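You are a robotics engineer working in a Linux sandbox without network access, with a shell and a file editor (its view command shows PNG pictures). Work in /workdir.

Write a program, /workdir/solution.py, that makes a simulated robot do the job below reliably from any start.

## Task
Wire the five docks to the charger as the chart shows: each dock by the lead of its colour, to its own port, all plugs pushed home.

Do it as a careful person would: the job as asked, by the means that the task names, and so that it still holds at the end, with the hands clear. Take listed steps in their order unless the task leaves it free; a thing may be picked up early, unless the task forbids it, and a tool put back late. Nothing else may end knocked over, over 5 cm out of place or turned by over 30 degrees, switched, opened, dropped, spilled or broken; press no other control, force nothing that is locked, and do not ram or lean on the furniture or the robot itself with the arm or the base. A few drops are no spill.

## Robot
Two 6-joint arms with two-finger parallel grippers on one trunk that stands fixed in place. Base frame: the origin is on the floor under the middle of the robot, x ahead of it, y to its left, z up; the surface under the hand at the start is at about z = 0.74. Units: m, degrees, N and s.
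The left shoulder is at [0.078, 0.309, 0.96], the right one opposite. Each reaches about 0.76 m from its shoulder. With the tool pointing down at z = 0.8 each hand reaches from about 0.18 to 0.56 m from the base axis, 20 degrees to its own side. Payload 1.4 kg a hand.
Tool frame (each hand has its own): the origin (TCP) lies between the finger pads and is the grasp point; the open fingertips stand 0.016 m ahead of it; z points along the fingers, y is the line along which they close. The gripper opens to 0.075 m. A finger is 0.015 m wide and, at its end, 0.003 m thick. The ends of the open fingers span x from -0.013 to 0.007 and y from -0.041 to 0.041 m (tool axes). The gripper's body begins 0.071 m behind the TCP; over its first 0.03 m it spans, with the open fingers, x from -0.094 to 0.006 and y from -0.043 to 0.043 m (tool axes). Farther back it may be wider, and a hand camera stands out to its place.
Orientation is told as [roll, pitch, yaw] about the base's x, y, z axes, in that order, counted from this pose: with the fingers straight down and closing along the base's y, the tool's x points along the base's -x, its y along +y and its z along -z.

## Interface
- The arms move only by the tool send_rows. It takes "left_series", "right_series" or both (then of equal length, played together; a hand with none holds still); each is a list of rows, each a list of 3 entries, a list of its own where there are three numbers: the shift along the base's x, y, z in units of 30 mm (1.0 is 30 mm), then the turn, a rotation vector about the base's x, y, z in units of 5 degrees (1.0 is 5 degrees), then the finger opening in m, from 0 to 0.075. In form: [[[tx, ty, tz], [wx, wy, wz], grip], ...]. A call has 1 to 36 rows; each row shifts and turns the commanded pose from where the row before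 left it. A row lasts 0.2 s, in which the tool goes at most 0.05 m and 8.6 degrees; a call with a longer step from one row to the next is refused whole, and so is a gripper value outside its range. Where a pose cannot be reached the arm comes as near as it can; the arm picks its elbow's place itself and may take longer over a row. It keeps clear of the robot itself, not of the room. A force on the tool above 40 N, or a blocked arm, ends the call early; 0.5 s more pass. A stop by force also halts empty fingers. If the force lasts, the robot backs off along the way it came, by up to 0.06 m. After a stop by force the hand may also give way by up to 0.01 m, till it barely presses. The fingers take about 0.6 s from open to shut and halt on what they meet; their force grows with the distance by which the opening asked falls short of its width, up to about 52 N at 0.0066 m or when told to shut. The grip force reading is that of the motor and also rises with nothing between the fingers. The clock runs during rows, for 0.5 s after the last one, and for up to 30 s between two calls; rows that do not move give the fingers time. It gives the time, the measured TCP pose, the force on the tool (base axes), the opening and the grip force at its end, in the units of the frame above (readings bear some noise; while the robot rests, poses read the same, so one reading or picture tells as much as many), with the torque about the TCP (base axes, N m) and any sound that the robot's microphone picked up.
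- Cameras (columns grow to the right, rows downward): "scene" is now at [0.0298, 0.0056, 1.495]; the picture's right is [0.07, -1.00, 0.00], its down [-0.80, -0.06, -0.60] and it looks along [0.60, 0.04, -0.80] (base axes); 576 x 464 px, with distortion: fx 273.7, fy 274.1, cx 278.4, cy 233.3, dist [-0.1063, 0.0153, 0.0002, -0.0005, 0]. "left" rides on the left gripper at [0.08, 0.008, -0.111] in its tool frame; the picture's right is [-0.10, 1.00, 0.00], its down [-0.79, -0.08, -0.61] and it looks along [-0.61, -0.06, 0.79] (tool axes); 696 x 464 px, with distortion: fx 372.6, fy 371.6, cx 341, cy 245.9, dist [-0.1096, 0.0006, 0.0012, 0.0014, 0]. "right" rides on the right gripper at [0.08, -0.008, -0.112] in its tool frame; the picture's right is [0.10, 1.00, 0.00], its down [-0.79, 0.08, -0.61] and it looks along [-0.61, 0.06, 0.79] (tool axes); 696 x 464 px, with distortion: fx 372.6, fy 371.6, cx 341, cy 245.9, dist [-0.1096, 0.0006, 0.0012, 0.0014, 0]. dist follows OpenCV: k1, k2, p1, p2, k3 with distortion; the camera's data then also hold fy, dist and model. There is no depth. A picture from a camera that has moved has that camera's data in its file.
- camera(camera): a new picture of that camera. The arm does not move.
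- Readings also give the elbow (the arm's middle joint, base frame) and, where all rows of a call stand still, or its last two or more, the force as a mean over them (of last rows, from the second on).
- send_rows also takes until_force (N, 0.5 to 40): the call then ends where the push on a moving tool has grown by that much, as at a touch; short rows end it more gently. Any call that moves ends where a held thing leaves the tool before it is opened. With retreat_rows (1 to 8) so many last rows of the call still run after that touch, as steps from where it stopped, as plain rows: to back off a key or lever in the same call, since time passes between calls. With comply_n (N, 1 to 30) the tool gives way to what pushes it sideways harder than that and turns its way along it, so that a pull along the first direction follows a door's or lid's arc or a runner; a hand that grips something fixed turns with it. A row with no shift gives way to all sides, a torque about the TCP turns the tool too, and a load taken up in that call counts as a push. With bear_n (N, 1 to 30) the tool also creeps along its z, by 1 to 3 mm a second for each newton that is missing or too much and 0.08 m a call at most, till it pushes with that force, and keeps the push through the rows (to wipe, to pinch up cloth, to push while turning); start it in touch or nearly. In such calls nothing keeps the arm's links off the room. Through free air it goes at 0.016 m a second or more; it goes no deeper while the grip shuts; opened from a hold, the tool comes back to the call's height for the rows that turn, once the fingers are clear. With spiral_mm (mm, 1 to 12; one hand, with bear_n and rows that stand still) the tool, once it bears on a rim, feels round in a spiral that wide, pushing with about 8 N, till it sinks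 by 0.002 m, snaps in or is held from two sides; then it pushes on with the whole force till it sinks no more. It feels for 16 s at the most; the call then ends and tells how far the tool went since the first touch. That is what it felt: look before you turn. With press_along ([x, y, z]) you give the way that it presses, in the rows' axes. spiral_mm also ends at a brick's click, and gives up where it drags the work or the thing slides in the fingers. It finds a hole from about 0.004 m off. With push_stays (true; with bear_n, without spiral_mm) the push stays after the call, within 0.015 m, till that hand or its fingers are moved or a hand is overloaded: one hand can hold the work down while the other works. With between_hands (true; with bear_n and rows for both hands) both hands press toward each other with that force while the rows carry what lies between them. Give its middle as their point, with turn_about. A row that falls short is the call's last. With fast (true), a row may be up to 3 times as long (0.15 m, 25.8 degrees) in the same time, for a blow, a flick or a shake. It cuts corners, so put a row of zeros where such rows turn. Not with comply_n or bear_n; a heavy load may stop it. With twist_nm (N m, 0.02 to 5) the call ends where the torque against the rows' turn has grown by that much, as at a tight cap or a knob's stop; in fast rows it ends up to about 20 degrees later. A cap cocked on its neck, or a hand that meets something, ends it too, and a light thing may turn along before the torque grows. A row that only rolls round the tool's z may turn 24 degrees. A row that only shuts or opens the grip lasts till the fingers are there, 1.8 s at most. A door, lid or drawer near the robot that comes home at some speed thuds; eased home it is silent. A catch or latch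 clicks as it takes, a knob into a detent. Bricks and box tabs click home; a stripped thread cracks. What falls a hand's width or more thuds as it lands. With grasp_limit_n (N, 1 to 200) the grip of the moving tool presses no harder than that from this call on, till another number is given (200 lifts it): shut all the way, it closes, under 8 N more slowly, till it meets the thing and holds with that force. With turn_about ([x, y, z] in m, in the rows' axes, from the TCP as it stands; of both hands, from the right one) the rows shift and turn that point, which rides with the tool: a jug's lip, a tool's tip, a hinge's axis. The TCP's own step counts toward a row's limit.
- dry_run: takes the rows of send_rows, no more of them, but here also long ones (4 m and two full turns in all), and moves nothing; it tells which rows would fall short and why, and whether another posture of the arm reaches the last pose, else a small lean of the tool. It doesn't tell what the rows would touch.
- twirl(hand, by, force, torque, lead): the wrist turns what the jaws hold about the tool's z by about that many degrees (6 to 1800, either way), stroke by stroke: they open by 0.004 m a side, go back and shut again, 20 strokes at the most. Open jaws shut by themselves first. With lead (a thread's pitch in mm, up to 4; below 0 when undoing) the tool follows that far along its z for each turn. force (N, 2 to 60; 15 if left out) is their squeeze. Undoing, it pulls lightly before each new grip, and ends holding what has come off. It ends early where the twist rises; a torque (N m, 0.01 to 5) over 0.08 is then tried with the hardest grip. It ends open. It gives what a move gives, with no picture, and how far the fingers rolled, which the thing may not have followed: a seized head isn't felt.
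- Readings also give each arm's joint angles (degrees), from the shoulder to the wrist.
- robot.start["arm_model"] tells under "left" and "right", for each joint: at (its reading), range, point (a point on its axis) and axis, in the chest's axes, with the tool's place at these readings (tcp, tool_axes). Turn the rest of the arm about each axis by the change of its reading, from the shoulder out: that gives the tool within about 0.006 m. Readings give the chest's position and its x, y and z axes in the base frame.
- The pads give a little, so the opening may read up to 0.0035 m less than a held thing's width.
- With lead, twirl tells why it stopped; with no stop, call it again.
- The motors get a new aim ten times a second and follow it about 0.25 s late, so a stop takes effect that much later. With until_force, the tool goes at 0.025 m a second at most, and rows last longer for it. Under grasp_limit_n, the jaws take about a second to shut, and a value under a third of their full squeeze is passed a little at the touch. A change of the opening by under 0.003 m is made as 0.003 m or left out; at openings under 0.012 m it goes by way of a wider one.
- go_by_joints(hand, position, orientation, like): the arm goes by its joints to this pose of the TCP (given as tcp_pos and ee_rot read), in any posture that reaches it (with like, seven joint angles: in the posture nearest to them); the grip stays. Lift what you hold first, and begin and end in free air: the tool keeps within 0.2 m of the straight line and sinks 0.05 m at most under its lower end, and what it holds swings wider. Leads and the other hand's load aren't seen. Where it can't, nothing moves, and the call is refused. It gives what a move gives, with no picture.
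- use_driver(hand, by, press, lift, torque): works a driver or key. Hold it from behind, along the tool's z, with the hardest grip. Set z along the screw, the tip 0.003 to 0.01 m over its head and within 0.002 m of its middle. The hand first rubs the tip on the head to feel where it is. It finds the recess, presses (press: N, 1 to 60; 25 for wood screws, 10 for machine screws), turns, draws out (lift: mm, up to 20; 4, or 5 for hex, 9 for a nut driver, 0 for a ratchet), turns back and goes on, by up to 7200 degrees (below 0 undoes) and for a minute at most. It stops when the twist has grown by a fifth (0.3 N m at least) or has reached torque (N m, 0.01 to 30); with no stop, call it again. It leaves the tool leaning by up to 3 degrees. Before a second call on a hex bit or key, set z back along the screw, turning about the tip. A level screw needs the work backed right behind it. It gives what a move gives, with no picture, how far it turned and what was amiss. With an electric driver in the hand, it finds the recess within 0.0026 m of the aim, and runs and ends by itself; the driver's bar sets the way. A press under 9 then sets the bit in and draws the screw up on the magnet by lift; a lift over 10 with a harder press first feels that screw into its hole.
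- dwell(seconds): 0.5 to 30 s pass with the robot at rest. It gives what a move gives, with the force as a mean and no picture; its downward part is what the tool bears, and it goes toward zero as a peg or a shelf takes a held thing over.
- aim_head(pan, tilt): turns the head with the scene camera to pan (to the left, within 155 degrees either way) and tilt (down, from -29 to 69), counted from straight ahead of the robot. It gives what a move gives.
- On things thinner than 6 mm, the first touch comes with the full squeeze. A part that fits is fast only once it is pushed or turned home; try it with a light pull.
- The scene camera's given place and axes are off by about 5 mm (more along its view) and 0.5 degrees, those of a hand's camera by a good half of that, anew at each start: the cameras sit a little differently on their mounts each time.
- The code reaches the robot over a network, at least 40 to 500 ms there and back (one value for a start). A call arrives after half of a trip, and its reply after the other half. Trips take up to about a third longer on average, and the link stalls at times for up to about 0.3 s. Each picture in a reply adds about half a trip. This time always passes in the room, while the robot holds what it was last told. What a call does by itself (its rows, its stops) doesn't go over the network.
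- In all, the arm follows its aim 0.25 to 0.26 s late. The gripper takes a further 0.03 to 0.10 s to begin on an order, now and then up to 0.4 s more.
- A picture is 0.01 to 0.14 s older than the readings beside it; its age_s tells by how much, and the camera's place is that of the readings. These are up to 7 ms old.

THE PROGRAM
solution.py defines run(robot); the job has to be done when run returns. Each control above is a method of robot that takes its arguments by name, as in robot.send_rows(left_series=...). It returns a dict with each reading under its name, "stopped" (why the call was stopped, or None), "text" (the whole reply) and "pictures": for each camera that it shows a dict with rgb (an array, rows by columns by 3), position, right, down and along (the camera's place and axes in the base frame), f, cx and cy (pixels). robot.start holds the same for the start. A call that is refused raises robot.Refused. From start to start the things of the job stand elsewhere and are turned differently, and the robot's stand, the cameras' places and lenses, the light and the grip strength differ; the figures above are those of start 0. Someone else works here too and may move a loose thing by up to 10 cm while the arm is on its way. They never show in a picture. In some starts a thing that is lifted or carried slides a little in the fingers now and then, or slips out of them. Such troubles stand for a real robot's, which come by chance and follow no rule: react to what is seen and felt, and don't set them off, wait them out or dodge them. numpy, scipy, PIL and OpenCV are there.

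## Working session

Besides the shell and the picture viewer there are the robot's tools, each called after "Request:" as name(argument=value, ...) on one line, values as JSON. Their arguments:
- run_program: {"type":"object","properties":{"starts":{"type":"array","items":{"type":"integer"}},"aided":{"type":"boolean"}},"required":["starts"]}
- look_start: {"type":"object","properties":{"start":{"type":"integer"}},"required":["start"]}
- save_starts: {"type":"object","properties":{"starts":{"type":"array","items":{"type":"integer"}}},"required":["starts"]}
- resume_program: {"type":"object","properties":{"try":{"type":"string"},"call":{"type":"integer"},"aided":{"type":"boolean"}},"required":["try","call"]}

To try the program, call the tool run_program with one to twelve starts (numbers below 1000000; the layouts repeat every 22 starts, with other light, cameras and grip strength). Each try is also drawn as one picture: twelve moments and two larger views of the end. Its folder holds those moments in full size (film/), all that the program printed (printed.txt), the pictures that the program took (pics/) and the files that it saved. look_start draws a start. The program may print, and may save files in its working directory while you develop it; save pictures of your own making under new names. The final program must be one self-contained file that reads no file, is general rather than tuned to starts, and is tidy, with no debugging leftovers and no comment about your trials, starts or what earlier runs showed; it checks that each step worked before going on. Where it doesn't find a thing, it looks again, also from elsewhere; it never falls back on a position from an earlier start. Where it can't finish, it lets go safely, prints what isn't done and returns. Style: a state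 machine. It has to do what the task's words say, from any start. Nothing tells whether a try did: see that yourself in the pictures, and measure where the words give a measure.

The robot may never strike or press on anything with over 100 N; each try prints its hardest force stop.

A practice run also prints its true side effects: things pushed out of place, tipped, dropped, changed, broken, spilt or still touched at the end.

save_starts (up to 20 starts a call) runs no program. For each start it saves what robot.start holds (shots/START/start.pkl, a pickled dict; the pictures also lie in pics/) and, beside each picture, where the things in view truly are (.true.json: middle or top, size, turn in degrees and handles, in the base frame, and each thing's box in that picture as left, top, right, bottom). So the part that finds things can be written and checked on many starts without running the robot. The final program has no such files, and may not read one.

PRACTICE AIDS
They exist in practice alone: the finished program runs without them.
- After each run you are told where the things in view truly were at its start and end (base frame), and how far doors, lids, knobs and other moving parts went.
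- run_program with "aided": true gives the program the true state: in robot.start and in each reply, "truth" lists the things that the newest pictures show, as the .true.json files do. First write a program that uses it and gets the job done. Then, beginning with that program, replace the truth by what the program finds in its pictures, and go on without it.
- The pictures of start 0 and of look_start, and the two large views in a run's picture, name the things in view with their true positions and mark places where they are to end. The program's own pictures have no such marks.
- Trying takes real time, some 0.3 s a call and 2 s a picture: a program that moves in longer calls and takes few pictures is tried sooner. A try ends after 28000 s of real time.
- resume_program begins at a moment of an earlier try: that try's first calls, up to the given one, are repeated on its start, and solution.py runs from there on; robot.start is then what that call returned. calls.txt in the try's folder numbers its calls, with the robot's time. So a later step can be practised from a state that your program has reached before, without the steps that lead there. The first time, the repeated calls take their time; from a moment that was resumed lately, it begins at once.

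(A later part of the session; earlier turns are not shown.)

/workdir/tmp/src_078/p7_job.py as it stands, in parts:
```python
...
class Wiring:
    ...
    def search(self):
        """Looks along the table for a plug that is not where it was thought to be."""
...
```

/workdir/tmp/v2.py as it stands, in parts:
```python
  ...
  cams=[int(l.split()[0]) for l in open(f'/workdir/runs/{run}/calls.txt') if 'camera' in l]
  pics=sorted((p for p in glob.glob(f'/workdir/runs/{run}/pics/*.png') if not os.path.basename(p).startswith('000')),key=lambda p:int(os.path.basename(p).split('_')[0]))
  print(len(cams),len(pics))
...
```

View /workdir/runs/079_start700/film.png

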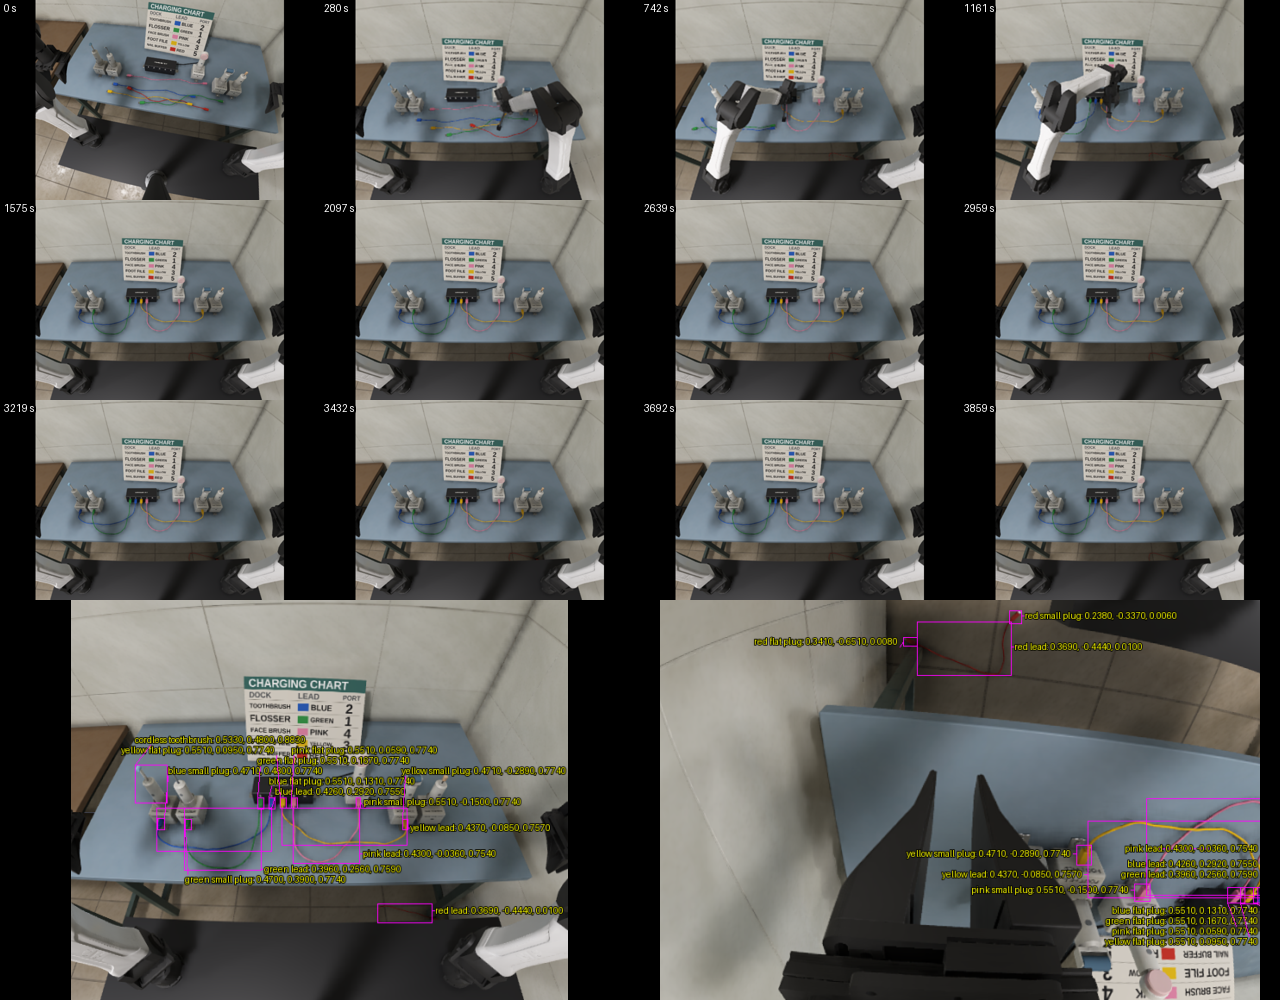

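```bash
cd /workdir && uniq -c runs/079_start700/printed.txt | head -60; ls runs/079_start700; ls runs/079_start700/pics | wc -l; head -30 runs/079_start700/calls.txt; cat tmp/hv.py
```

```text
      1 chart: the blue lead joins dock 1 and port 2, from the left
      1 chart: the green lead joins dock 2 and port 1, from the left
      1 chart: the pink lead joins dock 3 and port 4, from the left
      1 chart: the red lead joins dock 5 and port 5, from the left
      1 chart: the yellow lead joins dock 4 and port 3, from the left
      1 the red lead's dock plug is home
      1 the yellow lead's dock plug is home
      1 the pink lead's dock plug is home
      1 the red lead's dock plug is not home
      4 tug: neither the red lead's dock plug nor its cord shows
      1 the yellow lead's charger plug is home
      1 the pink lead's charger plug is home
      1 grasp: something is in the fingers' way at the blue lead's dock plug
      1 the blue lead's dock plug is home
      1 the blue lead's charger plug is home
      1 the green lead's dock plug is home
      1 the green lead's charger plug is home
     15 tug: no piece of the cord of the red lead's charger plug can be taken
     12 tug: no piece of the cord of the red lead's dock plug can be taken
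     14 tug: no piece of the cord of the red lead's charger plug can be taken
      1 not done: the red lead's charger plug, the red lead's dock plug
calls.txt
film
film.png
pics
printed.txt
solution.py
1296
1 1.8 s send_rows
2 4.1 s send_rows
3 5.5 s aim_head
4 5.7 s camera
5 9.5 s send_rows
6 9.7 s camera
7 12.6 s send_rows
8 12.7 s camera
9 16.6 s send_rows
10 16.8 s camera
11 19.5 s send_rows
12 19.7 s camera
13 22.4 s send_rows
14 22.6 s camera
15 25.5 s send_rows
16 25.7 s camera
17 29.2 s send_rows
18 29.4 s camera
19 32.2 s send_rows
20 32.4 s camera
21 37.2 s send_rows
22 37.4 s camera
23 40.2 s send_rows
24 40.4 s camera
25 44.0 s send_rows
26 44.2 s camera
27 47.0 s send_rows
28 47.2 s camera
29 53.0 s send_rows
30 56.8 s send_rows
# hv.py COLS RUN:n,n  head views nearest to these calls, cropped
exec(open('/workdir/dev/data.py').read())
import os; TOP,BOT=map(int,os.environ.get("ROWS","195,365").split(",")); ims=[];lab=[]
for arg in sys.argv[2:]:
  run,ns=arg.split(':')
  H=[r for r in pickle.load(open(f'/workdir/runs/{run}/log.pkl','rb'))['log'] if r['what']=='head']
  if '-' in ns:
    a,b=map(int,ns.split('-')); rs=[r for r in H if a<=r['n']<=b]
  else: rs=[min(H,key=lambda r:abs(r['n']-int(n))) for n in ns.split(',')]
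  for r in rs:
    im=cv2.imdecode(r['view']['rgb'],1)[...,::-1]
    ims.append(cv2.resize(im[TOP:BOT,0:576],None,fx=1.5,fy=1.5,interpolation=cv2.INTER_CUBIC)); lab.append('%s %d'%(run[4:],r['n']))
sheet(ims,int(sys.argv[1]),'/workdir/tmp/a.png',lab)
```

```bash
cd /workdir && ls runs/079_start700/pics | grep png | head -140 | tr '\n' ' '; echo; sed -n 30,220p runs/079_start700/calls.txt | awk '{printf "%s:%s:%s ", $1,$2,substr($4,1,4)}'
```

```text
000_left.png 000_right.png 000_scene.png 005_scene.png 007_left.png 010_left.png 012_left.png 015_left.png 017_left.png 020_left.png 022_left.png 025_left.png 028_left.png 030_left.png 033_left.png 035_left.png 039_right.png 042_right.png 044_right.png 047_right.png 049_right.png 052_right.png 054_right.png 057_right.png 059_right.png 062_right.png 064_right.png 067_right.png 069_right.png 072_right.png 074_right.png 077_scene.png 079_right.png 083_right.png 094_right.png 098_right.png 1000_left.png 1003_right.png 1005_right.png 1008_left.png 1010_left.png 1013_right.png 1015_right.png 1017_scene.png 1019_left.png 1021_left.png 1024_right.png 1026_right.png 1028_right.png 1030_right.png 1032_right.png 1035_left.png 1037_left.png 1039_left.png 1041_left.png 1043_left.png 1046_right.png 1048_right.png 104_right.png 1050_scene.png 1052_left.png 1054_left.png 1057_right.png 1059_right.png 1062_left.png 1064_left.png 1067_right.png 1069_right.png 1071_scene.png 1073_left.png 1075_left.png 1078_right.png 1080_right.png 1082_right.png 1084_right.png 1086_right.png 1089_left.png 108_right.png 1091_left.png 1093_left.png 1095_left.png 1097_left.png 1100_right.png 1102_right.png 1104_scene.png 1106_left.png 1108_left.png 1111_right.png 1113_right.png 1116_left.png 1118_left.png 111_right.png 1121_right.png 1123_right.png 1125_scene.png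 1127_left.png 1129_left.png 1132_right.png 1134_right.png 1136_right.png 1138_right.png 1140_right.png 1143_left.png 1145_left.png 1147_left.png 1149_left.png 1151_left.png 1154_right.png 1156_right.png 1158_scene.png 1160_left.png 1162_left.png 1165_right.png 1167_right.png 1170_left.png 1172_left.png 1175_right.png 1177_right.png 1179_scene.png 1181_left.png 1183_left.png 1186_right.png 1188_right.png 1190_right.png 1192_right.png 1194_right.png 1197_left.png 1199_left.png 1201_left.png 1203_left.png 1205_left.png 1208_right.png 120_scene.png 1210_right.png 1212_scene.png 1214_left.png 1216_left.png 1219_right.png 1221_right.png 1224_left.png 
30:56.8:send 31:57.0:came 32:60.1:send 33:60.3:came 34:64.2:send 35:64.4:came 36:67.4:send 37:67.6:came 38:70.6:send 39:70.8:came 40:73.9:send 41:74.1:came 42:77.8:send 43:78.0:came 44:80.8:send 45:80.9:came 46:85.2:send 47:85.4:came 48:88.5:send 49:88.7:came 50:92.6:send 51:92.8:came 52:95.9:send 53:96.1:came 54:99.9:send 55:100.1:came 56:103.9:send 57:104.1:came 58:107.1:send 59:107.3:came 60:114.4:send 61:115.2:came 62:120.4:send 63:120.6:came 64:131.2:send 65:133.3:send 66:133.6:came 67:136.3:send 68:138.0:send 69:140.1:send 70:143.6:send 71:145.9:send 72:147.4:send 73:149.5:send 74:155.5:send 75:155.7:came 76:160.3:send 77:162.4:send 78:162.6:came 79:165.4:send 80:167.1:send 81:169.2:send 82:173.2:send 83:173.4:came 84:176.7:send 85:179.2:send 86:179.5:came 87:183.2:send 88:185.7:send 89:185.8:came 90:191.6:send 91:196.3:send 92:197.7:send 93:199.2:send 94:201.3:send 95:205.1:send 96:205.2:came 97:210.7:send 98:210.9:came 99:218.6:send 100:220.7:send 101:220.9:came 102:223.7:send 103:225.4:send 104:227.5:send 105:231.7:send 106:234.0:send 107:235.5:send 108:237.6:send 109:243.6:send 110:243.8:came 111:250.9:send 112:253.0:send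 113:253.2:came 114:255.8:send 115:257.5:send 116:259.6:send 117:262.1:send 118:264.4:send 119:265.9:send 120:268.0:send 121:274.5:send 122:274.7:came 123:278.3:send 124:280.4:send 125:280.6:came 126:283.3:send 127:285.0:send 128:287.1:send 129:290.3:send 130:290.5:came 131:294.0:send 132:296.5:send 133:296.7:came 134:302.4:send 135:305.5:send 136:306.8:send 137:308.3:send 138:310.4:send 139:311.3:go_b 140:315.5:send 141:315.7:came 142:320.9:send 143:321.1:came 144:327.6:send 145:329.7:send 146:329.9:came 147:332.7:send 148:334.4:send 149:336.7:send 150:339.8:send 151:342.1:send 152:343.6:send 153:345.8:send 154:349.5:send 155:349.7:came 156:355.6:send 157:360.0:send 158:360.2:came 159:368.4:send 160:370.5:send 161:370.7:came 162:373.4:send 163:375.0:send 164:377.1:send 165:382.7:send 166:385.0:send 167:386.5:send 168:388.8:send 169:392.7:send 170:392.9:came 171:398.4:send 172:398.6:came 173:402.8:send 174:404.8:send 175:405.0:came 176:408.2:send 177:409.9:send 178:412.0:send 179:415.6:send 180:415.8:came 181:418.1:send 182:420.6:send 183:420.8:came 184:423.4:send 185:426.0:send 186:426.2:came 187:428.8:send 188:431.3:send 189:431.5:came 190:437.1:send 191:437.3:came 192:440.8:send 193:441.0:came 194:444.7:send 195:449.4:send 196:450.7:send 197:452.2:send 198:454.3:send 199:455.2:go_b 200:460.3:send 201:460.6:came 202:464.9:send 203:465.1:came 204:471.0:send 205:473.1:send 206:473.3:came 207:475.9:send 208:477.6:send 209:479.7:send 210:484.0:send 211:486.3:send 212:488.2:send 213:490.5:send 214:494.1:send 215:494.3:came 216:498.7:send 217:498.9:came 218:501.2:send 219:501.4:came 220:503.6:send 
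```

```bash
cd /workdir && sed -n 1,420p src/p7_job.py
```

```text
# ----------------------------------------------------------------------------
# The job as a state machine: each state does one step, checks it and names the next.
#
# Cords that hook each other pull plugs out, so the work goes in this order: the dock
# plugs of the leads that lie the right way round; then the leads that lie the wrong
# way round are drawn out lengthwise to their docks' side; then the charger plugs of
# the former; last the latter, one whole lead at a time.
# ----------------------------------------------------------------------------

HEAD_POSES = [(0, 54), (18, 50), (-18, 50), (8, 44), (-8, 58)]
SURVEY_POSES = [(0, 28, 0, 0.24), (24, 36, -13, 0.21), (-24, 36, 13, 0.21), (0, 42, 0, 0.19)]
LOOK_POSES = [(0, 0, 0, 0.2), (0, 12, 0, 0.2), (0, -12, 0, 0.2), (30, 0, 0, 0.2), (-30, 0, 0, 0.2),
              (0, 24, 0, 0.21), (0, 12, 0, 0.26), (0, 28, 0, 0.28), (0, 0, 0, 0.33), (0, 12, 0, 0.4)]
CHART_POSES = [(-28, 45, 0, 0.5), (-15, 50, 0, 0.5), (-38, 50, 0, 0.5), (0, 50, 0, 0.52), (15, 50, 0, 0.5)]
STROKES = [(18, 3), (25, 0), (29, 0), (33, 0), (22, 4), (36, 0)]    # newtons of push, degrees of rocking
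AIM_HEIGHTS = [0.0008, 0.0023, -0.0007, 0.0008]
NOSE_UP = {"flat": DEG, "small": -DEG}          # a flat plug jams when its nose droops
TOW = 0.475                                     # how far past its port a crossed lead's plug is drawn
SKIM = 0.015                                    # a cord that is pushed back from higher up kinks and twists
PROUD = 0.002                                   # a plug that stands out farther is not home
MOST_TRIES, MOST_RESEATS, MOST_SETBACKS = 30, 6, 70


class End:
    """One end of a lead and the socket it belongs in."""

    def __init__(self, lead, kind, socket, name):
        self.lead, self.kind, self.socket, self.name = lead, kind, socket, name
        self.other = self.plug = None
        self.seated = self.snapped = self.doubted = self.waiting = self.overboard = False
        self.crossed = self.told_apart = self.seen = self.tug_failed = self.on_side = False
        self.tries = self.fumbles = self.reseats = self.tows = self.tips = 0
        self.roll = 0.0
        self.stages, self.tugs = [], []

    @property
    def home(self):
        width, thick = (THICK, WIDTH[self.kind]) if self.on_side else (WIDTH[self.kind], THICK)
        return Plug(self.socket.point - EX * BODY / 2, 0, width, thick=thick)

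    @property
    def place(self):
        return self.home.centre if self.seated or self.plug is None else self.plug.centre

    @property
    def span(self):
        """From this end's socket to the other's."""
        return self.other.socket.point - self.socket.point

    @property
    def lean(self):
        """The hand's roll for taking the plug by its sides."""
        return np.clip(self.roll, -MOST_LEAN, MOST_LEAN)

    @property
    def needs_tipping(self):
        return abs(self.roll - self.lean) > 20 * DEG

    @property
    def needs_tow(self):
        return (self.crossed and not self.socket.in_dock and not self.other.seated and self.tows < 4
                and (self.place - self.socket.point)[1] * np.sign(self.span[1]) < TOW - 0.08)

    def swap(self, plug):
        """What was taken for this end is the lead's other one."""
        self.plug, self.other.plug = self.other.plug, plug

    def rank(self):
        if self.overboard and not self.other.seated:
            step = -1,
        elif self.needs_tow:
            step = 1, length(self.span)
        elif self.crossed:
            step = 3, -length(self.span), not self.socket.in_dock
        elif self.socket.in_dock:
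            step = 0, -length(self.span)
        else:
            step = 2 if self.other.seated else 4, -self.place[1] * np.sign(self.span[1])
        return self.tries > MOST_TRIES / 2, step[0] > 2, self.waiting and step[0] < 3, *step


class Wiring:
    def __init__(self, robot):
        self.robot = robot
        self.arms = [Arm(robot, side) for side in SIDES]
        self.fixtures, self.ends = [], []
        self.end = self.grip = self.hold = self.taken = self.head_pose = None
        self.looks = self.setbacks = self.tip_sense = 0
        self.inspected = self.towing = False
        self.troubles = Setback, robot.Refused, ValueError, IndexError, cv2.error

    def run(self):
        state = self.find_layout
        while state:
            try:
                state = state()
            except self.troubles as trouble:
                print(f"{state.__name__}: {trouble}")
                self.setbacks += 1
                state = self.recover if self.setbacks < MOST_SETBACKS else self.finish

    # -- helpers

    def fixed(self):
        return self.fixtures + [box(end.socket.point, [-0.04, -0.009, -0.006], [0, 0.009, 0.006])
                                for end in self.ends if end.seated]

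    def obstacles(self, arm):
        return self.fixed() + [box(other.pose[0], [-0.14, -0.09, -0.02], [0.11, 0.09, 0.3])
                               for other in self.arms if other is not arm]

    def go(self, arm, pose, cruise=CRUISE, needed=True):
        """Takes a hand to a pose; tells if there was a way."""
        anchor = self.end.other.place if self.taken and self.end.other.seated else None
        way = route(arm, pose, self.obstacles(arm), anchor, cruise)
        if way:
            arm.travel(*way)
            arm.settle()
        elif needed:
            raise Setback(f"the {arm.side} hand finds no clear way")
        return bool(way)

    def park(self, but=None):
        for arm in self.arms:
            place = np.array([0.22, 0.5 * np.sign(arm.linkage.base[1]), 1.0])
            if arm is not but and length(arm.pose[0] - place) > 0.02:
                self.go(arm, (place, tool_axes(0, 0)))

    def nearest_first(self, point):
        return sorted(self.arms, key=lambda arm: abs(arm.linkage.base[1] - point[1]))

    def head_view(self, number):
        pan, tilt = pose = HEAD_POSES[number % len(HEAD_POSES)]
        if pose != self.head_pose:
            self.robot.aim_head(pan=pan, tilt=tilt)
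            self.head_pose = pose
        return View(self.robot.camera(camera="scene")["pictures"]["scene"])

    def views_of(self, point, arms, poses, most):
        """Hand views of a point, from the first few poses of each arm that have room."""
        for arm in arms:
            origin, camera = arm.camera_in_tool()
            left = most
            for yaw, pitch, roll, distance in poses:
                axes = tool_axes(yaw * DEG, pitch * DEG, roll * DEG)
                tcp = point - axes @ (origin + distance * camera @ [0, -np.sin(17 * DEG), np.cos(17 * DEG)])
                if left and room(arm, tcp, axes, arm.grip, self.fixed()) > 0.026:
                    self.park(but=arm)
                    if self.go(arm, (tcp, axes), needed=False):
                        left -= 1
                        yield arm.look()

    def socket_shift(self, view, socket):
        """How far a socket shows from where the arm's model has it."""
        near = [other for other in self.survey.sockets
                if other.in_dock == socket.in_dock and length(other.point - socket.point) < 0.04]
        shift, score = face_shift(view, near, self.eyes[view.arm].masks(view).max(-1).astype(np.float32))
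        if score < 0.3:
            raise Setback("the socket does not show")
        return shift

    # -- states: finding things

    def find_layout(self):
        self.park()
        self.looks += 1
        head = self.head_view(self.looks - 1)
        charger, docks, white = find_fixtures(head)
        self.chart = find_chart(head, white)
        self.survey = Survey(self.arms, head, charger, docks)
        self.fixtures = fixture_boxes(self.survey.feet)
        self.eyes = {"head": Eye(white, table_tint(head)[0])}
        return self.measure_sockets

    def survey_with(self, arm):
        """Shows a hand's camera the charger and the docks on its side, each from several places."""
        survey, views = self.survey, []
        docks = sorted(survey.docks, key=lambda dock: abs(dock.point[1] - arm.linkage.base[1]))
        docks = [dock for dock in docks if dock is docks[0] or dock.point[1] * arm.linkage.base[1] > 0]
        for target in docks + [survey.ports[COUNT // 2]]:
            group = [target] if target.in_dock else survey.ports
            for yaw, pitch, roll, distance in SURVEY_POSES:
                poses = [(yaw * share, pitch - lower, roll, distance + more)
                         for more in (0, 0.025, 0.05) for share in (1, 0.6, 0.3) for lower in (0, 8, 16, 24)]
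                for view in self.views_of(target.point, [arm], poses, 1):
                    reach = 0.015 if not target.in_dock else 0.025 if len(views) > 1 else 0.042
                    if survey.sight(arm, view, group, reach):
                        views.append(view)
                        survey.fit()
                        survey.sight(arm, view, [dock for dock in survey.docks if dock not in group], 0.008)
                        self.fixtures = fixture_boxes(survey.feet)
        if len(views) < 4:
            raise Setback(f"the {arm.side} hand sees too few sockets")
        survey.find_fingertips(arm, views)
        faces = [view.sample(view.rgb, face_grid(dock.point - EZ * 0.008, 0.02, 0.008, 0))
                 for dock in survey.docks for owner, view, _ in dock.sightings if owner is arm]
        self.eyes[arm] = Eye(np.median(tint(faces), (0, 1, 2)), table_tint(*views)[0])

    def measure_sockets(self):
        survey = self.survey
        for arm in self.arms:
            self.survey_with(arm)
        self.park()
        survey.fit()
        if min(len(socket.sightings) for socket in survey.sockets) < 2:
            raise Setback("a socket was not found")
        for socket in survey.sockets:
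            socket.learn_face()
        self.fixtures = fixture_boxes(survey.feet)
        self.planner = Planner(self.arms, self.fixtures)
        return self.read_chart

    def read_chart(self):
        """Reads the chart from the head and, where something hides part of it, also from the hands."""
        survey, columns = self.survey, [(None, 0)] * 3
        from_hands = self.views_of(self.chart[145, 240], self.arms, CHART_POSES, 3)
        for view in itertools.chain([survey.head], from_hands):
            rows = chart_rows(view, self.chart)
            if rows:
                read = map(best_match, chart_scores(rows, survey.docks, survey.ports))
                columns = [max(both, key=lambda match: match[1]) for both in zip(columns, read)]
            matches, margins = zip(*columns)
            if min(margins) > 0.2:
                break
        if min(margins) < 0.13:
            raise Setback("the chart cannot be read")
        for lead, dock, port in sorted(zip(*matches)):
            name = list(PALETTE)[lead]
            print(f"chart: the {name} lead joins dock {dock + 1} and port {port + 1}, from the left")
            flat = End(lead, "flat", survey.ports[port], f"the {name} lead's charger plug")
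            small = End(lead, "small", survey.docks[dock], f"the {name} lead's dock plug")
            flat.other, small.other = small, flat
            self.ends += [flat, small]
        return self.choose

    def follow_lead(self, flat, small):
        """Tells from the head's view which of a lead's loose plugs now lies where."""
        def cost(plugs):
            moved = sum(0.4 if new is None else 0 if end.plug is None else min(length(new.centre - end.place), 0.35)
                        for end, new in zip(loose, plugs))
            both = len(plugs) == 2 and None not in plugs
            return moved + 0.05 * sum(map(seen.index, plugs)) + (0.1 * (plugs[0].width < plugs[1].width) if both else 0)

        loose = [end for end in (flat, small) if not end.seated]
        seen = self.table.plugs[flat.lead] + [None, None]
        plugs = min(itertools.permutations(seen, len(loose)), key=cost)
        for end, plug in sorted(zip(loose, plugs), key=lambda pair: pair[1] is None):
            point = None if plug else self.table.free_end(end.lead, end.plug and end.place, end.other.place)
            end.overboard = point is not None and self.table.margin(point) < BRINK
            if point is not None:
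                plug = Plug(point, bearing(point - end.other.place), WIDTH[end.kind])
            end.plug = plug or end.plug
        if len(loose) == 2 and flat.plug and small.plug:
            flat.crossed = small.crossed = (small.place - flat.place) @ flat.span < 0

    def choose(self):
        """Looks the table over and picks the plug to deal with next."""
        self.park()
        for arm in self.arms:
            if any("pop" in sound for sound in arm.heard):
                for end in self.ends:
                    end.doubted |= end.seated
            arm.heard.clear()
        if any(end.doubted for end in self.ends):
            return self.inspect
        self.table = Tabletop(self.survey.place_head(self.head_view(0)), self.eyes["head"], self.fixed())
        for flat, small in zip(self.ends[::2], self.ends[1::2]):
            self.follow_lead(flat, small)
        return self.take_next

    def take_next(self):
        ends = [end for end in self.ends if not end.seated and end.tries < MOST_TRIES]
        if ends:
            self.end, self.inspected = min(ends, key=End.rank), False
            self.towing = self.end.needs_tow
            return self.locate
        if self.inspected:
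            return self.finish
        for end in self.ends:
            end.doubted = end.seated
        self.inspected = True
        return self.inspect

    def spot(self, view, near, reach):
        """Notes the loose plugs of the lead at hand that a view shows; tells if the wanted one is there."""
        end, eye = self.end, self.eyes[view.arm]
        plugs = plugs_in_view(view, eye.cover(view, end.lead), near, reach)
        if end.other.seated:
            twin = np.array([end.other.place, view.on_plane(view.project(end.other.place), 2, LYING)])
            plugs = [plug for plug in plugs if length(plug.centre - twin).min() > 0.045]
        plugs.sort(key=lambda plug: length(plug.centre - end.place))
        for plug in plugs:
            nearer = end.plug and length(plug.centre - end.place) < length(plug.centre - end.other.place)
            if plug.kind == end.kind or end.other.seated or nearer:
                end.plug, end.seen = plug, True
                self.around = Surroundings(view, eye.masks(view), end.lead, plug)
                return True
        return False

    def locate(self):
        """Finds the plug exactly, from above."""
        end = self.end
        end.tries += 1
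        end.fumbles += 1
        guess, end.seen = end.plug, False
        if guess is not None:
            pushers = self.planner.pushers(end.home)
            arms = [grip.arm for grip in self.planner.open_grips(guess, self.fixed())
                    if grip.can_push and grip.arm in pushers and not self.towing][:1]
            arms += [arm for arm in self.nearest_first(guess.centre) if arm not in arms]
            for view in self.views_of(guess.centre, arms, LOOK_POSES, 2):
                if self.spot(view, guess.centre, 0.12):
                    sure = end.plug.kind == end.kind or end.other.seated or end.told_apart
                    return self.plan if sure else self.tell_apart
        return self.search

    def tell_apart(self):
        """A plug looks like its lead's other one: they are mixed up, unless that one looks the same."""
        end, other = self.end, self.end.other
        end.told_apart = other.told_apart = True
        end.fumbles -= 1
        for view in self.views_of(other.place, self.nearest_first(other.place)[:1], LOOK_POSES, 2):
            plugs = plugs_in_view(view, self.eyes[view.arm].cover(view, end.lead), other.place, 0.12)
            kinds = [plug.kind for plug in plugs if length(plug.centre - end.place) > 0.045]
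            if other.kind in kinds:
                return self.locate
            if kinds:
                break
        end.swap(end.plug)
        return self.choose

    def search(self):
        """Looks along the table for a plug that is not where it was thought to be."""
        end = self.end
        end.tries += 3 * (not len(self.table.cord(end.lead)))
        if end.fumbles % 2 and not self.dangles():
            middle = np.mean([socket.point for socket in self.survey.sockets], 0) * [1, 1, 0] - EX * 0.1 + EZ * LYING
            for near in middle + np.outer(np.linspace(-0.5, 0.5, 6), EY):
                for view in self.views_of(near, self.nearest_first(near)[:1], LOOK_POSES[-3:], 1):
                    if self.spot(view, near, 0.19):
                        return self.locate if end.tries < MOST_TRIES else self.choose
        return self.tug

    # -- states: taking a plug

    def stage_cost(self):
        """For each stage and heading, how badly it suits the plug at hand."""
        end, other = self.end, self.end.other
        moves, from_other = STAGES - end.place, STAGES - other.place
        cost = 20 * (length(from_other) - LEASH + 0.03).clip(0) * other.seated
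        if self.towing:
            lane = sum(ahead.crossed and ahead.socket.in_dock and length(ahead.span) > length(end.span) + 1e-6
                       for ahead in self.ends)
            cost += 4 * abs(STAGES[..., 0] - other.socket.point[0] + 0.065 + 0.05 * lane)
            cost += 2 * abs(STAGES[..., 1] - end.socket.point[1] - (TOW + 0.04 * lane) * np.sign(end.span[1]))
            cost += sum(10 * (0.035 - abs(STAGES[..., 0] - later.place[0])).clip(0)
                        for later in self.ends if later.needs_tow and later is not end)
        else:
            cost += sum(0.6 * (length(STAGES - used) < 0.05) for used in end.stages)
            cost += length(moves) + 2 * (-moves @ end.plug.axes[:, 0]).clip(0) + (0.33 - length(from_other)).clip(0)
            cost += 0.5 * length(STAGES - end.home.centre)
        swing = 0.5 * (60 * DEG - abs(wrap(HEADINGS - end.plug.yaw))).clip(0) * end.needs_tipping
        return (cost[..., None] + self.table.hazard(STAGES, HEADINGS, end.lead) + swing
                + 1.5 * (1 - self.planner.readiness(end.home, end.lean)) + 0.25 * (abs(HEADINGS) - 75 * DEG).clip(0))

    def plan(self):
        """Takes the plug straight home if a grip allows, else first to a better place."""
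        end, around = self.end, self.around
        if end.kind == "flat" != end.plug.kind and not end.needs_tipping:
            end.roll = np.copysign(90 * DEG, end.roll)
        grips = self.planner.open_grips(end.plug, self.fixed(), end.lean)
        if (around.covered or around.pinned) and not end.waiting and end.rank()[3] < 3:
            end.waiting, end.tries, end.fumbles = True, end.tries - 1, end.fumbles - 1
            return self.take_next
        if end.fumbles % 3 == 0 or ((around.covered or self.table.margin(end.place) < 0.006) and not end.tug_failed):
            return self.tug
        end.tug_failed = False
        steep = [grip for grip in grips if grip.steep]
        direct = [grip for grip in grips if grip.can_push and grip.arm in self.planner.pushers(end.home)]
        awkward = end.needs_tipping or end.fumbles > 1 or (around.flanked and len(end.stages) < 3)
        if direct and not self.towing and not (steep and awkward):
            self.grip, self.stage = direct[0], None
            return self.grasp
        cost, first = self.stage_cost(), np.sign(end.roll) * (1 if end.tips % 2 else -1)
        for sense in (first, -first, 0) if end.needs_tipping else (0,):
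            choice = self.planner.cheapest(steep or grips, end.plug, end.other.place, cost, self.fixed(), sense)
            if choice:
                (self.grip, self.stage), self.tip_sense = choice, sense
                return self.grasp
        return self.tug

    def last_look(self, view, grip, guess):
        """Fits a plug from just above it."""
        eye, lead = self.eyes[grip.arm], self.end.lead
        if grip.steep:
            along, up = (0.004, 0) if grip.pitch < 20 * DEG else (0.0003, 0.002)
            plug, error = fit_plug(view, eye.cover(view, lead), guess, [along, 0.005, up, 3 * DEG, 0.001, 0])
        else:
            plug, error = fit_from_behind(view, eye, lead, guess)
        if error > 0.3:
            raise Setback(f"{self.end.name} does not lie where it was seen")
        return plug

    def descend(self, arm, tcp, axes):
        """Lowers the open fingers round what they are to take, and shuts them."""
        arm.move((tcp + EZ * 0.015, axes), (tcp, axes), step=0.008, free=False)
        off = arm.pose[0] - tcp
        if length(off) > 0.003:
            arm.move((tcp - 0.8 * off, axes), step=0.008, free=False)
        if arm.pose[0][2] > tcp[2] + 0.0045:
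            raise Setback(f"something is in the fingers' way at {self.end.name}")
        arm.set_grip(0, 4)

    def feel(self, view, grip, plug):
        """Tells from the fingers' opening how they hold a plug, and notes how it lay."""
        end, arm = self.end, grip.arm
        felt = next((name for name, width in FELT.items() if abs(arm.width - width) < 0.001), None)
        may_be_rolled = not grip.steep or plug.width > WIDTH[end.kind] + 0.001
```

```bash
cd /workdir && sed -n 420,830p src/p7_job.py
```

```text
        may_be_rolled = not grip.steep or plug.width > WIDTH[end.kind] + 0.001
        off = abs(wrap(2 * (ROLLS - grip.roll * (-1) ** grip.flipped))) / 2
        if felt == end.other.kind == end.plug.kind and not end.other.seated:
            end.swap(plug)
            return felt
        if felt == "on its side" and not end.socket.round:
            rolls = ROLLS[off > 50 * DEG]
        elif may_be_rolled and 0.0012 < arm.width - FELT[end.kind] < 0.0045:
            felt, rolls = "on an edge", ROLLS[abs(off - 42 * DEG) < 20 * DEG]
        else:
            end.roll = 0.0 if grip.steep else end.roll
            return felt
        guess = Plug(end.plug.centre, plug.yaw, WIDTH[end.kind])
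        end.roll = best_roll(view, self.eyes[arm].cover(view, end.lead), guess, rolls)
        return felt

    def take(self, grip, guess):
        end, arm = self.end, grip.arm
        self.park(but=arm)
        arm.grip = WIDTH[end.kind] + SPREAD
        if grip.roll and not grip.steep:
            guess = Plug(guess.centre, guess.yaw, WIDTH[end.kind]).rolled(grip.roll)
            arm.grip -= SPREAD / 4
        tcp, axes = grip.pose(guess.centre, guess.yaw)
        self.go(arm, (tcp + EZ * HOVER, axes))
        arm.move((tcp + EZ * 0.025, axes), step=0.015)
        view = arm.look()
        plug = self.last_look(view, grip, guess)
        tilt = plug.tilt if grip.room(plug.centre, plug.yaw, self.fixed(), arm.grip, plug.tilt) > 0.002 else 0
        if plug.tilt < tilt - 9 * DEG:
            raise Setback(f"{end.name} lies nose down")
        tcp, axes = grip.pose(plug.centre, plug.yaw, tilt)
        if tilt:
            arm.move((tcp + EZ * 0.025, axes), step=0.015)
        if grip.steep and end.fumbles % 3 == 1:
            end.fumbles += 1                    # where a steep grip fails, only the cord can be taken
        self.descend(arm, tcp, axes)
        felt = self.feel(view, grip, plug)
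        rolled, end.on_side = felt in ("on an edge", "on its side"), felt == "on its side"
        if felt != end.kind and not (end.on_side and end.socket.round) and not (rolled and self.stage):
            end.fumbles -= rolled and not (grip.roll or self.around.flanked)
            raise Setback(f"the fingers closed to {arm.width} m on {end.name}")
        end.plug, plug.width, plug.thick = plug, end.home.width, end.home.thick
        self.grip, self.hold, self.taken, self.rounds = grip, Hold(plug, arm.pose), (arm, tcp, axes), 0

    def lift(self, height=0.04):
        """Lifts what was taken; other plugs that lay under its cord may then come free."""
        arm, _, axes = self.taken
        arm.move((arm.pose[0] + EZ * height, axes), step=0.015, free=False)
        for end in self.ends:
            end.waiting = False

    def grasp(self):
        self.take(self.grip, self.end.plug)
        self.end.snapped = False
        self.lift()
        return self.set_aside if self.stage else self.carry

    def put_down(self, arm, tcp, axes, away=EZ, low=False):
        self.go(arm, (tcp + EZ * (SKIM if low else 0.04), axes), TABLE if low else CRUISE)
        arm.move((tcp + EZ * 0.001, axes), step=0.012, free=False)
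        self.taken = None
        arm.set_grip(arm.width + 0.016 * away[2])
        arm.move((tcp + away * HOVER, axes), step=0.02)

    def set_aside(self):
        """Puts the plug down at its stage; one that lay on its side is tipped over there."""
        end, arm, stage = self.end, self.grip.arm, self.stage
        way = self.grip.pose(stage.centre, stage.yaw)
        if self.tip_sense and end.needs_tipping:
            way, end.roll, end.tips = self.grip.tipping(stage, self.tip_sense, self.fixed()), 0.0, end.tips + 1
        self.put_down(arm, *way)
        end.plug, end.fumbles = stage, 0
        end.tows += self.towing
        end.stages += [stage.centre] * (not self.towing)
        return self.choose if self.towing or end.tries >= MOST_TRIES else self.locate

    def dangles(self):
        """Whether the plug at hand hangs down past the table's edge."""
        return self.end.plug and not self.end.seen and self.table.margin(self.end.place) < BRINK

    def tug_cost(self, piece):
        """For each stage and heading, how badly it suits a piece of the cord at hand."""
        end, other, table = self.end, self.end.other, self.table
        to_plug = end.place - STAGES
        slack = max(length(piece.centre - other.place), 0.25 * end.seen) if other.seated else np.inf
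        cost = (length(STAGES - piece.centre) + 3 * (0.1 - gap(STAGES[..., None, :], 0, self.fixed())).clip(0)
                + 20 * (length(STAGES - other.place) - slack).clip(0))[..., None]
        cost = cost + table.hazard(STAGES, HEADINGS, end.lead) / 2
        if self.dangles():
            plugs = STAGES[..., None, :] + 0.22 * turn(2, HEADINGS)[..., 0]
            return cost + 10 * ((0.13 - table.margin(STAGES)[..., None]).clip(0) + (0.1 - table.margin(plugs)).clip(0)
                                + (0.04 - gap(plugs[..., None, :], 0, self.fixed())).clip(0))
        too_short = (length(end.place - piece.centre) + 0.08 - length(to_plug)).clip(0)
        overshoot = (0.04 - table.margin(2 * STAGES - piece.centre)).clip(0)
        along = turn(2, bearing(other.place - piece.centre))[:, 0]
        shove = ((STAGES - piece.centre) @ along - table.run_out(other.place, along)).clip(0) * (not other.seated)
        return (cost + (5 * too_short + 10 * overshoot + 3 * shove)[..., None]
                + 0.1 * abs(wrap(HEADINGS - bearing(to_plug)[..., None])))

    def plan_tug(self, view):
        """The piece of cord to pinch, the grip for it and where to draw it."""
        end = self.end

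        def badness(found):
            point, free = found[0].centre, found[1]
            return (abs(length(point - end.place) - (0.02 if self.dangles() else 0.07)) + 15 * max(0.018 - free, 0)
                    + 10 * max(0.12 - length(point - end.other.place), 0)
                    + sum(0.2 * (length(point - tried) < 0.02) for tried in end.tugs))

        for piece, _ in sorted(cord_pieces(view, self.eyes[view.arm].masks(view), end.lead, end.place), key=badness):
            if self.table.margin(piece.centre) < 0.015:
                continue
            if piece.axes[:, 0] @ (end.place - piece.centre) < 0:
                piece.yaw = wrap(piece.yaw + np.pi)
            grips = [grip for grip in self.planner.open_grips(piece, self.fixed()) if grip.steep]
            choice = self.planner.cheapest(grips, piece, end.other.place, self.tug_cost(piece), self.fixed())
            if choice:
                return piece, *choice
        return None

    def haul(self, arm, tcp, axes):
        """Lifts a dangling cord above a pose, as high as its other end allows, to bring its plug in."""
        other = self.end.other
        slack = length(arm.pose[0] - other.place) if other.seated else np.inf
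        for high in tcp + np.outer(np.arange(0.26, 0.05, -0.02), EZ):
            if length(high - other.place) < slack and self.go(arm, (high, axes), TABLE, needed=False):
                break

    def tug(self):
        """Draws a plug that cannot be seen or taken into the open, by its cord."""
        end = self.end
        end.tug_failed = True
        if end.plug is None:
            raise Setback(f"neither {end.name} nor its cord shows")
        near = end.place - end.plug.axes[:, 0] * 0.04
        views = self.views_of(near, self.nearest_first(near), LOOK_POSES[6:] + LOOK_POSES[:6], 2)
        piece, grip, stage = next(filter(None, map(self.plan_tug, views)), [None] * 3)
        if piece is None:
            raise Setback(f"no piece of the cord of {end.name} can be taken")
        end.tugs.append(piece.centre)
        arm = grip.arm
        self.park(but=arm)
        arm.grip = piece.width + SPREAD
        tcp, axes = grip.pose(piece.centre, piece.yaw)
        self.go(arm, (tcp + EZ * HOVER, axes))
        self.descend(arm, tcp, axes)
        if not 0.001 < arm.width < 0.006:
            raise Setback(f"the fingers closed to {arm.width} m on the cord of {end.name}")
        self.hold, self.taken = None, (arm, tcp, axes)
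        self.lift(SKIM)
        tcp, axes = grip.pose(stage.centre, stage.yaw)
        if self.dangles():
            self.haul(arm, tcp, axes)
        self.put_down(arm, tcp, axes, low=True)
        end.fumbles, end.tug_failed = 0, False
        return self.choose

    # -- states: plugging in

    def see_hold(self):
        """Looks how the plug sits in the hand; gives the view."""
        arm = self.grip.arm
        view = arm.look()
        if arm.width < 0.008 or self.hold.refit(view, self.eyes[arm], self.end.lead) > 0.35:
            raise Setback(f"{self.end.name} is not in the hand as it should be")
        return view

    def facing(self, tip):
        """The tool's pose that holds the plug straight with its tip at a point."""
        axes = tool_axes(0, np.clip(self.hold.pitch + NOSE_UP[self.end.kind], *PITCH_RANGE))
        return tip - self.hold.plug((np.zeros(3), axes)).tip, axes

    def back_off(self, arm, tcp, axes, most):
        """How far, up to some most, the hand has room to draw back from a pose."""
        backs = np.arange(most, 0.005, -0.003)
        clear = room(arm, tcp - np.outer(backs[:-1] + 0.005, EX), axes, 0.02, self.fixtures) > 0
        return backs[np.argmax(np.r_[clear, True])]

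    def carry(self):
        end, arm = self.end, self.grip.arm
        tcp, axes = self.facing(end.socket.point)
        back = self.back_off(arm, tcp, axes, 0.043)
        goal = tcp - EX * 0.7 * back + EZ * 0.008
        if end.crossed and end.other.seated:
            high = (goal + end.other.place) / 2 * [1, 1, 0] - EX * 0.11 + EZ * (TABLE + 0.22)
            if room(arm, high, axes, 0.02, self.obstacles(arm)) > 0.02:
                self.go(arm, (high, axes), needed=False)
        if back < 0.035 and self.go(arm, (goal + EZ * 0.07, axes), needed=False):
            arm.move((goal, axes), step=0.012)  # a narrow gap between the socket and the robot's own base
        else:
            self.go(arm, (goal, axes))
        if length(arm.pose[0] - goal) > 0.025:
            raise Setback(f"{end.name} is held back by its cord")
        self.see_hold()
        return self.align

    def miss(self):
        """How far the plug's tip is from the socket across its face, as the hand's camera sees it."""
        socket, view = self.end.socket, self.see_hold()
        tip = view.on_plane(view.project(self.hold.plug(view.tool).tip), 0, socket.point[0])
        return tip - socket.point - self.socket_shift(view, socket) - EZ * AIM_HEIGHTS[self.rounds]

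    def align(self):
        """Taps the socket's face with the plug's tip till it lands in the socket's mouth."""
        arm, point = self.grip.arm, self.end.socket.point
        if not self.rounds:
            self.aim = self.facing(point)
        (tcp, axes), before = self.aim, 0
        back = self.back_off(arm, tcp, axes, 0.02)
        # Straight ahead of the shoulder the base joint hardly turns on the way in, and would
        # stick anywhere within its friction: a swerve brings it there always from one side.
        base = arm.joints_for(tcp, axes)[0][0]
        swerve = EY * 0.011 * np.sign(base) * (abs(base) < 20 * DEG)
        for tap in range(14):
            arm.move((tcp - EX * back, axes), (tcp - EX * back + swerve, axes), (tcp - EX * back, axes),
                     step=0.007 if swerve.any() else 0.012, free=False)
            arm.travel(np.linspace(tcp - EX * back * 0.8, tcp + EX * 0.002, 6), np.array([axes] * 6),
                       force=(np.outer([0, 0, 0, 0, 1, 2.5], EX), point), hold=3)
            miss = self.miss()
            if abs(self.hold.pitch - np.clip(self.hold.pitch, *PITCH_RANGE)) > 3 * DEG and tap:
                raise Setback(f"{self.end.name} sits askew in the hand")
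            askew = length(spin_between(self.facing(point)[1], axes))
            if abs(miss).max() < 0.001 + 0.00005 * tap and askew < (2 + 0.2 * tap) * DEG:
                self.aim = tcp, axes
                return self.push
            if not tap and not self.rounds:
                short = np.clip(arm.pose[0][0] - tcp[0], -0.005, 0.005)
                miss -= short * (EX + EZ * 0.7 * (short > 0))
            tcp = tcp - miss * np.where(miss * before < 0, 0.6, 1 if abs(miss).max() > 0.003 else 0.7)
            before = miss
            if askew > 1.5 * DEG:
                tcp, axes = self.facing(self.hold.plug((tcp, axes)).tip)
            if length(tcp - self.facing(point)[0]) > 0.025:
                break
        raise Setback(f"{self.end.name} does not come to its socket")

    def stroke(self, force, rocking=0):
        """Pushes the plug along its socket once; tells if it snapped."""
        arm, point, heard = self.grip.arm, self.end.socket.point, len(self.grip.arm.heard)
        tcp, axes = self.aim
        held = 6 if rocking else 4
        pushes = np.r_[np.linspace(0.25, 1, 8), np.ones(held), 0.7, 0.4, 0.1, 0] * force
        rocks = turn(1, np.r_[np.zeros(7), np.sin(np.arange(1, held + 1) * np.pi / 3), np.zeros(5)] * rocking * DEG)
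        arm.follow(point + rocks @ (tcp - point) + EX * 0.006, rocks @ axes, (np.outer(pushes, EX), point), hold=0)
        return any("snap" in sound for sound in arm.heard[heard:])

    def straighten(self):
        """Swings the aim about the socket's mouth, so that the plug in it comes level."""
        (tcp, axes), point = self.aim, self.end.socket.point
        tilt = self.hold.plug(self.see_hold().tool).tilt
        droop = NOSE_UP[self.end.kind] - tilt
        swing = turn(1, -np.clip(droop, -1.5 * DEG, 2.5 * DEG))
        if abs(droop) < 9 * DEG and PITCH_RANGE[0] < np.arccos(-(swing @ axes)[2, 2]) < PITCH_RANGE[1]:
            self.aim = point + swing @ (tcp - point), swing @ axes

    def push(self):
        """Pushes in strokes of growing force till the plug snaps, then once more to its stop.

        Once its tip is in, the socket bears the plug: it is then never pulled out again.
        """
        arm = self.grip.arm
        mouth = arm.pose[0][0]
        for force, rocking in STROKES:
            if self.stroke(force, rocking):
                self.end.snapped = True
                self.stroke(22)
                return self.release
            if not self.taken or arm.pose[0][0] > mouth + 0.0023:
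                self.taken = None
                self.straighten()
            elif abs(self.miss()).max() > 0.002:
                break
        if not self.taken:
            self.end.doubted = True
            return self.release
        self.rounds += 1
        if self.rounds < len(AIM_HEIGHTS):
            return self.align
        raise Setback(f"{self.end.name} does not go into its socket")

    def release(self):
        arm = self.grip.arm
        tcp, axes = arm.pose
        arm.follow(tcp[None], axes[None], hold=2, free=False)
        self.taken, self.end.seated, self.end.plug = None, True, None
        arm.set_grip(arm.width + 0.012)
        arm.move((tcp + [-0.01, 0, 0.045], axes), step=0.02, free=False)
        arm.settle()
        print(f"{self.end.name} is " + ("in, to be looked at" if self.end.doubted else "home"))
        return self.choose

    # -- states: checks, trouble and the end

    def standing_out(self, view, end):
        """How far a plug stands out from its place in its socket; without end if it is not there."""
        guess = end.home
        try:
            guess.centre += self.socket_shift(view, end.socket)
        except Setback:
            return np.inf
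        plug, error = fit_plug(view, self.eyes[view.arm].cover(view, end.lead), guess,
                               [0.003, 0.001, 0, 3 * DEG, 0.0005, 5 * DEG])
        return guess.centre[0] - plug.centre[0] if error < 0.35 else np.inf

    def inspect(self):
        """Looks at each plug that may or may not be home."""
        for end in sorted(self.ends, key=lambda end: end.socket.point[1]):
            if not end.doubted:
                continue
            outs = []
            for view in self.views_of(end.home.centre, self.nearest_first(end.home.centre), LOOK_POSES[5:], 2):
                outs.append(self.standing_out(view, end))
                for near in self.ends:
                    if near is not end and near.doubted and near.seated and length(near.place - end.place) < 0.1:
                        near.doubted = self.standing_out(view, near) > PROUD / 2
                if outs[0] < PROUD / 2 or len(outs) == 2:
                    break
            out = np.mean([out for out in outs if np.isfinite(out)] or np.inf)
            allowed = 2 * PROUD if end.snapped and end.reseats else PROUD
            end.doubted, end.seated = False, end.seated and out < allowed
            if not end.seated:
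                print(f"{end.name} is not home")
                if out < 0.012 and end.reseats < MOST_RESEATS:
                    self.end, end.plug = end, end.home
                    end.plug.centre[0] -= out
                    return self.reseat
        return self.choose

    def reseat(self):
        """Takes a plug that hangs in its socket, sets it straight and pushes it home, to be looked at again.

        One that stays stuck is drawn out and put in afresh.
        """
        end, point = self.end, self.end.socket.point
        end.reseats += 1
        self.stage, self.inspected, end.doubted = None, False, True
        self.take(Grip(self.planner.pushers(end.home)[0], PUSH_PITCH), end.plug)
        (arm, tcp, axes), self.taken = self.taken, None
        swing = turn(2, -end.plug.yaw)
        tcp, axes = point + swing @ (tcp - point), swing @ axes
        arm.move((tcp, axes), twist=2 * DEG, free=False)
        if end.reseats % 2 or end.snapped:
            self.aim = tcp + EX * (point[0] - end.plug.tip[0]), axes
            return self.push
        arm.move((tcp - EX * self.back_off(arm, tcp, axes, 0.03), axes), step=0.005, free=False)
        self.taken = arm, *self.grip.pose((end.home.centre - EX * 0.05) * [1, 1, 0] + EZ * LYING, 0)
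        self.see_hold()
        return self.align

    def resting_pose(self):
        """Where to set down what a hand holds: a plug nearby, since a cord that is pushed back shoves others."""
        end, (arm, tcp, axes) = self.end, self.taken
        if self.hold:
            centre, across = arm.pose[0] * [1, 1, 0] + EZ * LYING, arm.pose[1][:, 1] * (-1) ** self.grip.flipped
            end.plug = Plug(centre, bearing(across) - np.pi / 2, end.plug.width)
            choice = self.planner.cheapest([self.grip], end.plug, end.other.place, self.stage_cost(), self.fixed())
            if choice:
                end.plug = choice[1]
                return self.grip.pose(end.plug.centre, end.plug.yaw)
        return tcp, axes

    def let_go(self):
        """Sets down what a hand holds, opens the fingers and lifts the hands off the table."""
        if self.taken and self.taken[0].width > 0.001:
            arm = self.taken[0]
            try:
                tcp, axes = arm.pose
                if length(tcp - self.end.home.centre) < 0.03:
                    arm.move((tcp - EX * self.back_off(arm, tcp, axes, 0.03), axes), step=0.012, free=False)
                if tcp[2] > TABLE + 0.022:
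                    arm.settle()
                    self.put_down(arm, *self.resting_pose())
            except self.troubles as trouble:
                print(f"setting down: {trouble}")
        self.taken = None
        for arm in self.arms:
            if arm.grip < 0.005:
                arm.set_grip(arm.width + 0.014)
            if arm.pose[0][2] < TABLE + HOVER:
                arm.rise(0.045)
            arm.settle()

    def recover(self):
        if self.end and any(length(arm.pose[0] - self.end.home.centre) < 0.03 for arm in self.arms):
            self.end.doubted = True
        self.let_go()
        if self.ends:
            return self.choose
        return self.find_layout if self.looks < 2 * len(HEAD_POSES) else self.finish

    def finish(self):
        try:
            self.let_go()
            self.park()
        except self.troubles as trouble:
            print(f"finish: {trouble}")
        left = [end.name for end in self.ends if not end.seated] if self.ends else ["all the wiring"]
        print("not done: " + ", ".join(left) if left else "all five docks are wired")


def run(robot):
    Wiring(robot).run()
```

```bash
cd /workdir && cat > tmp/ps.py <<'EOF'
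# ps.py RUN LO HI which COLS : sheet of saved pics
import sys,glob,re,cv2,numpy as np
run,lo,hi,which,cols=sys.argv[1],int(sys.argv[2]),int(sys.argv[3]),sys.argv[4],int(sys.argv[5])
fs=sorted((int(re.search(r'/(\d+)_',f).group(1)),f) for f in glob.glob(f'/workdir/runs/{run}/pics/*.png'))
ims=[]
for n,f in fs:
    if lo<=n<=hi and any(w in f.split('/')[-1] for w in which.split(',')):
        im=cv2.imread(f)
        if 'scene' in f: im=cv2.resize(im[190:370],None,fx=1.5,fy=1.5,interpolation=cv2.INTER_CUBIC)
        else: im=cv2.resize(im,None,fx=0.62,fy=0.62,interpolation=cv2.INTER_AREA)
        cv2.putText(im,f.split('/')[-1],(4,16),0,0.5,(0,255,255),1); ims.append(im)
h=max(i.shape[0] for i in ims); w=max(i.shape[1] for i in ims)
rows=(len(ims)+cols-1)//cols; S=np.zeros((rows*h,cols*w,3),np.uint8)
for k,i in enumerate(ims): S[k//cols*h:k//cols*h+i.shape[0],k%cols*w:k%cols*w+i.shape[1]]=i
cv2.imwrite('/workdir/tmp/a.png',S); print(len(ims),S.shape)
EOF
python3 tmp/ps.py 079_start700 70 480 scene 2
```

```text
63 (8640, 1728, 3)
```

```bash
cd /workdir && ls runs/079_start700/pics | grep 'scene.png' | sort -n | head -30 | tr '\n' ' '; python3 tmp/ps.py 079_start700 70 300 scene 2
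```

```text
000_scene.png 005_scene.png 077_scene.png 120_scene.png 172_scene.png 204_scene.png 237_scene.png 252_scene.png 283_scene.png 284_scene.png 300_scene.png 301_scene.png 316_scene.png 351_scene.png 375_scene.png 385_scene.png 399_scene.png 420_scene.png 445_scene.png 489_scene.png 526_scene.png 561_scene.png 581_scene.png 616_scene.png 636_scene.png 671_scene.png 691_scene.png 726_scene.png 746_scene.png 780_scene.png 63 (8640, 1728, 3)
```

```bash
cd /workdir && sed -i "s#r'/(\\\\d+)_'#r'pics/(\\\\d+)_'#" tmp/ps.py && grep -n "re.search" tmp/ps.py; python3 tmp/ps.py 079_start700 70 316 scene 2
```

```text
4:fs=sorted((int(re.search(r'pics/(\d+)_',f).group(1)),f) for f in glob.glob(f'/workdir/runs/{run}/pics/*.png'))
11 (1620, 1728, 3)
```

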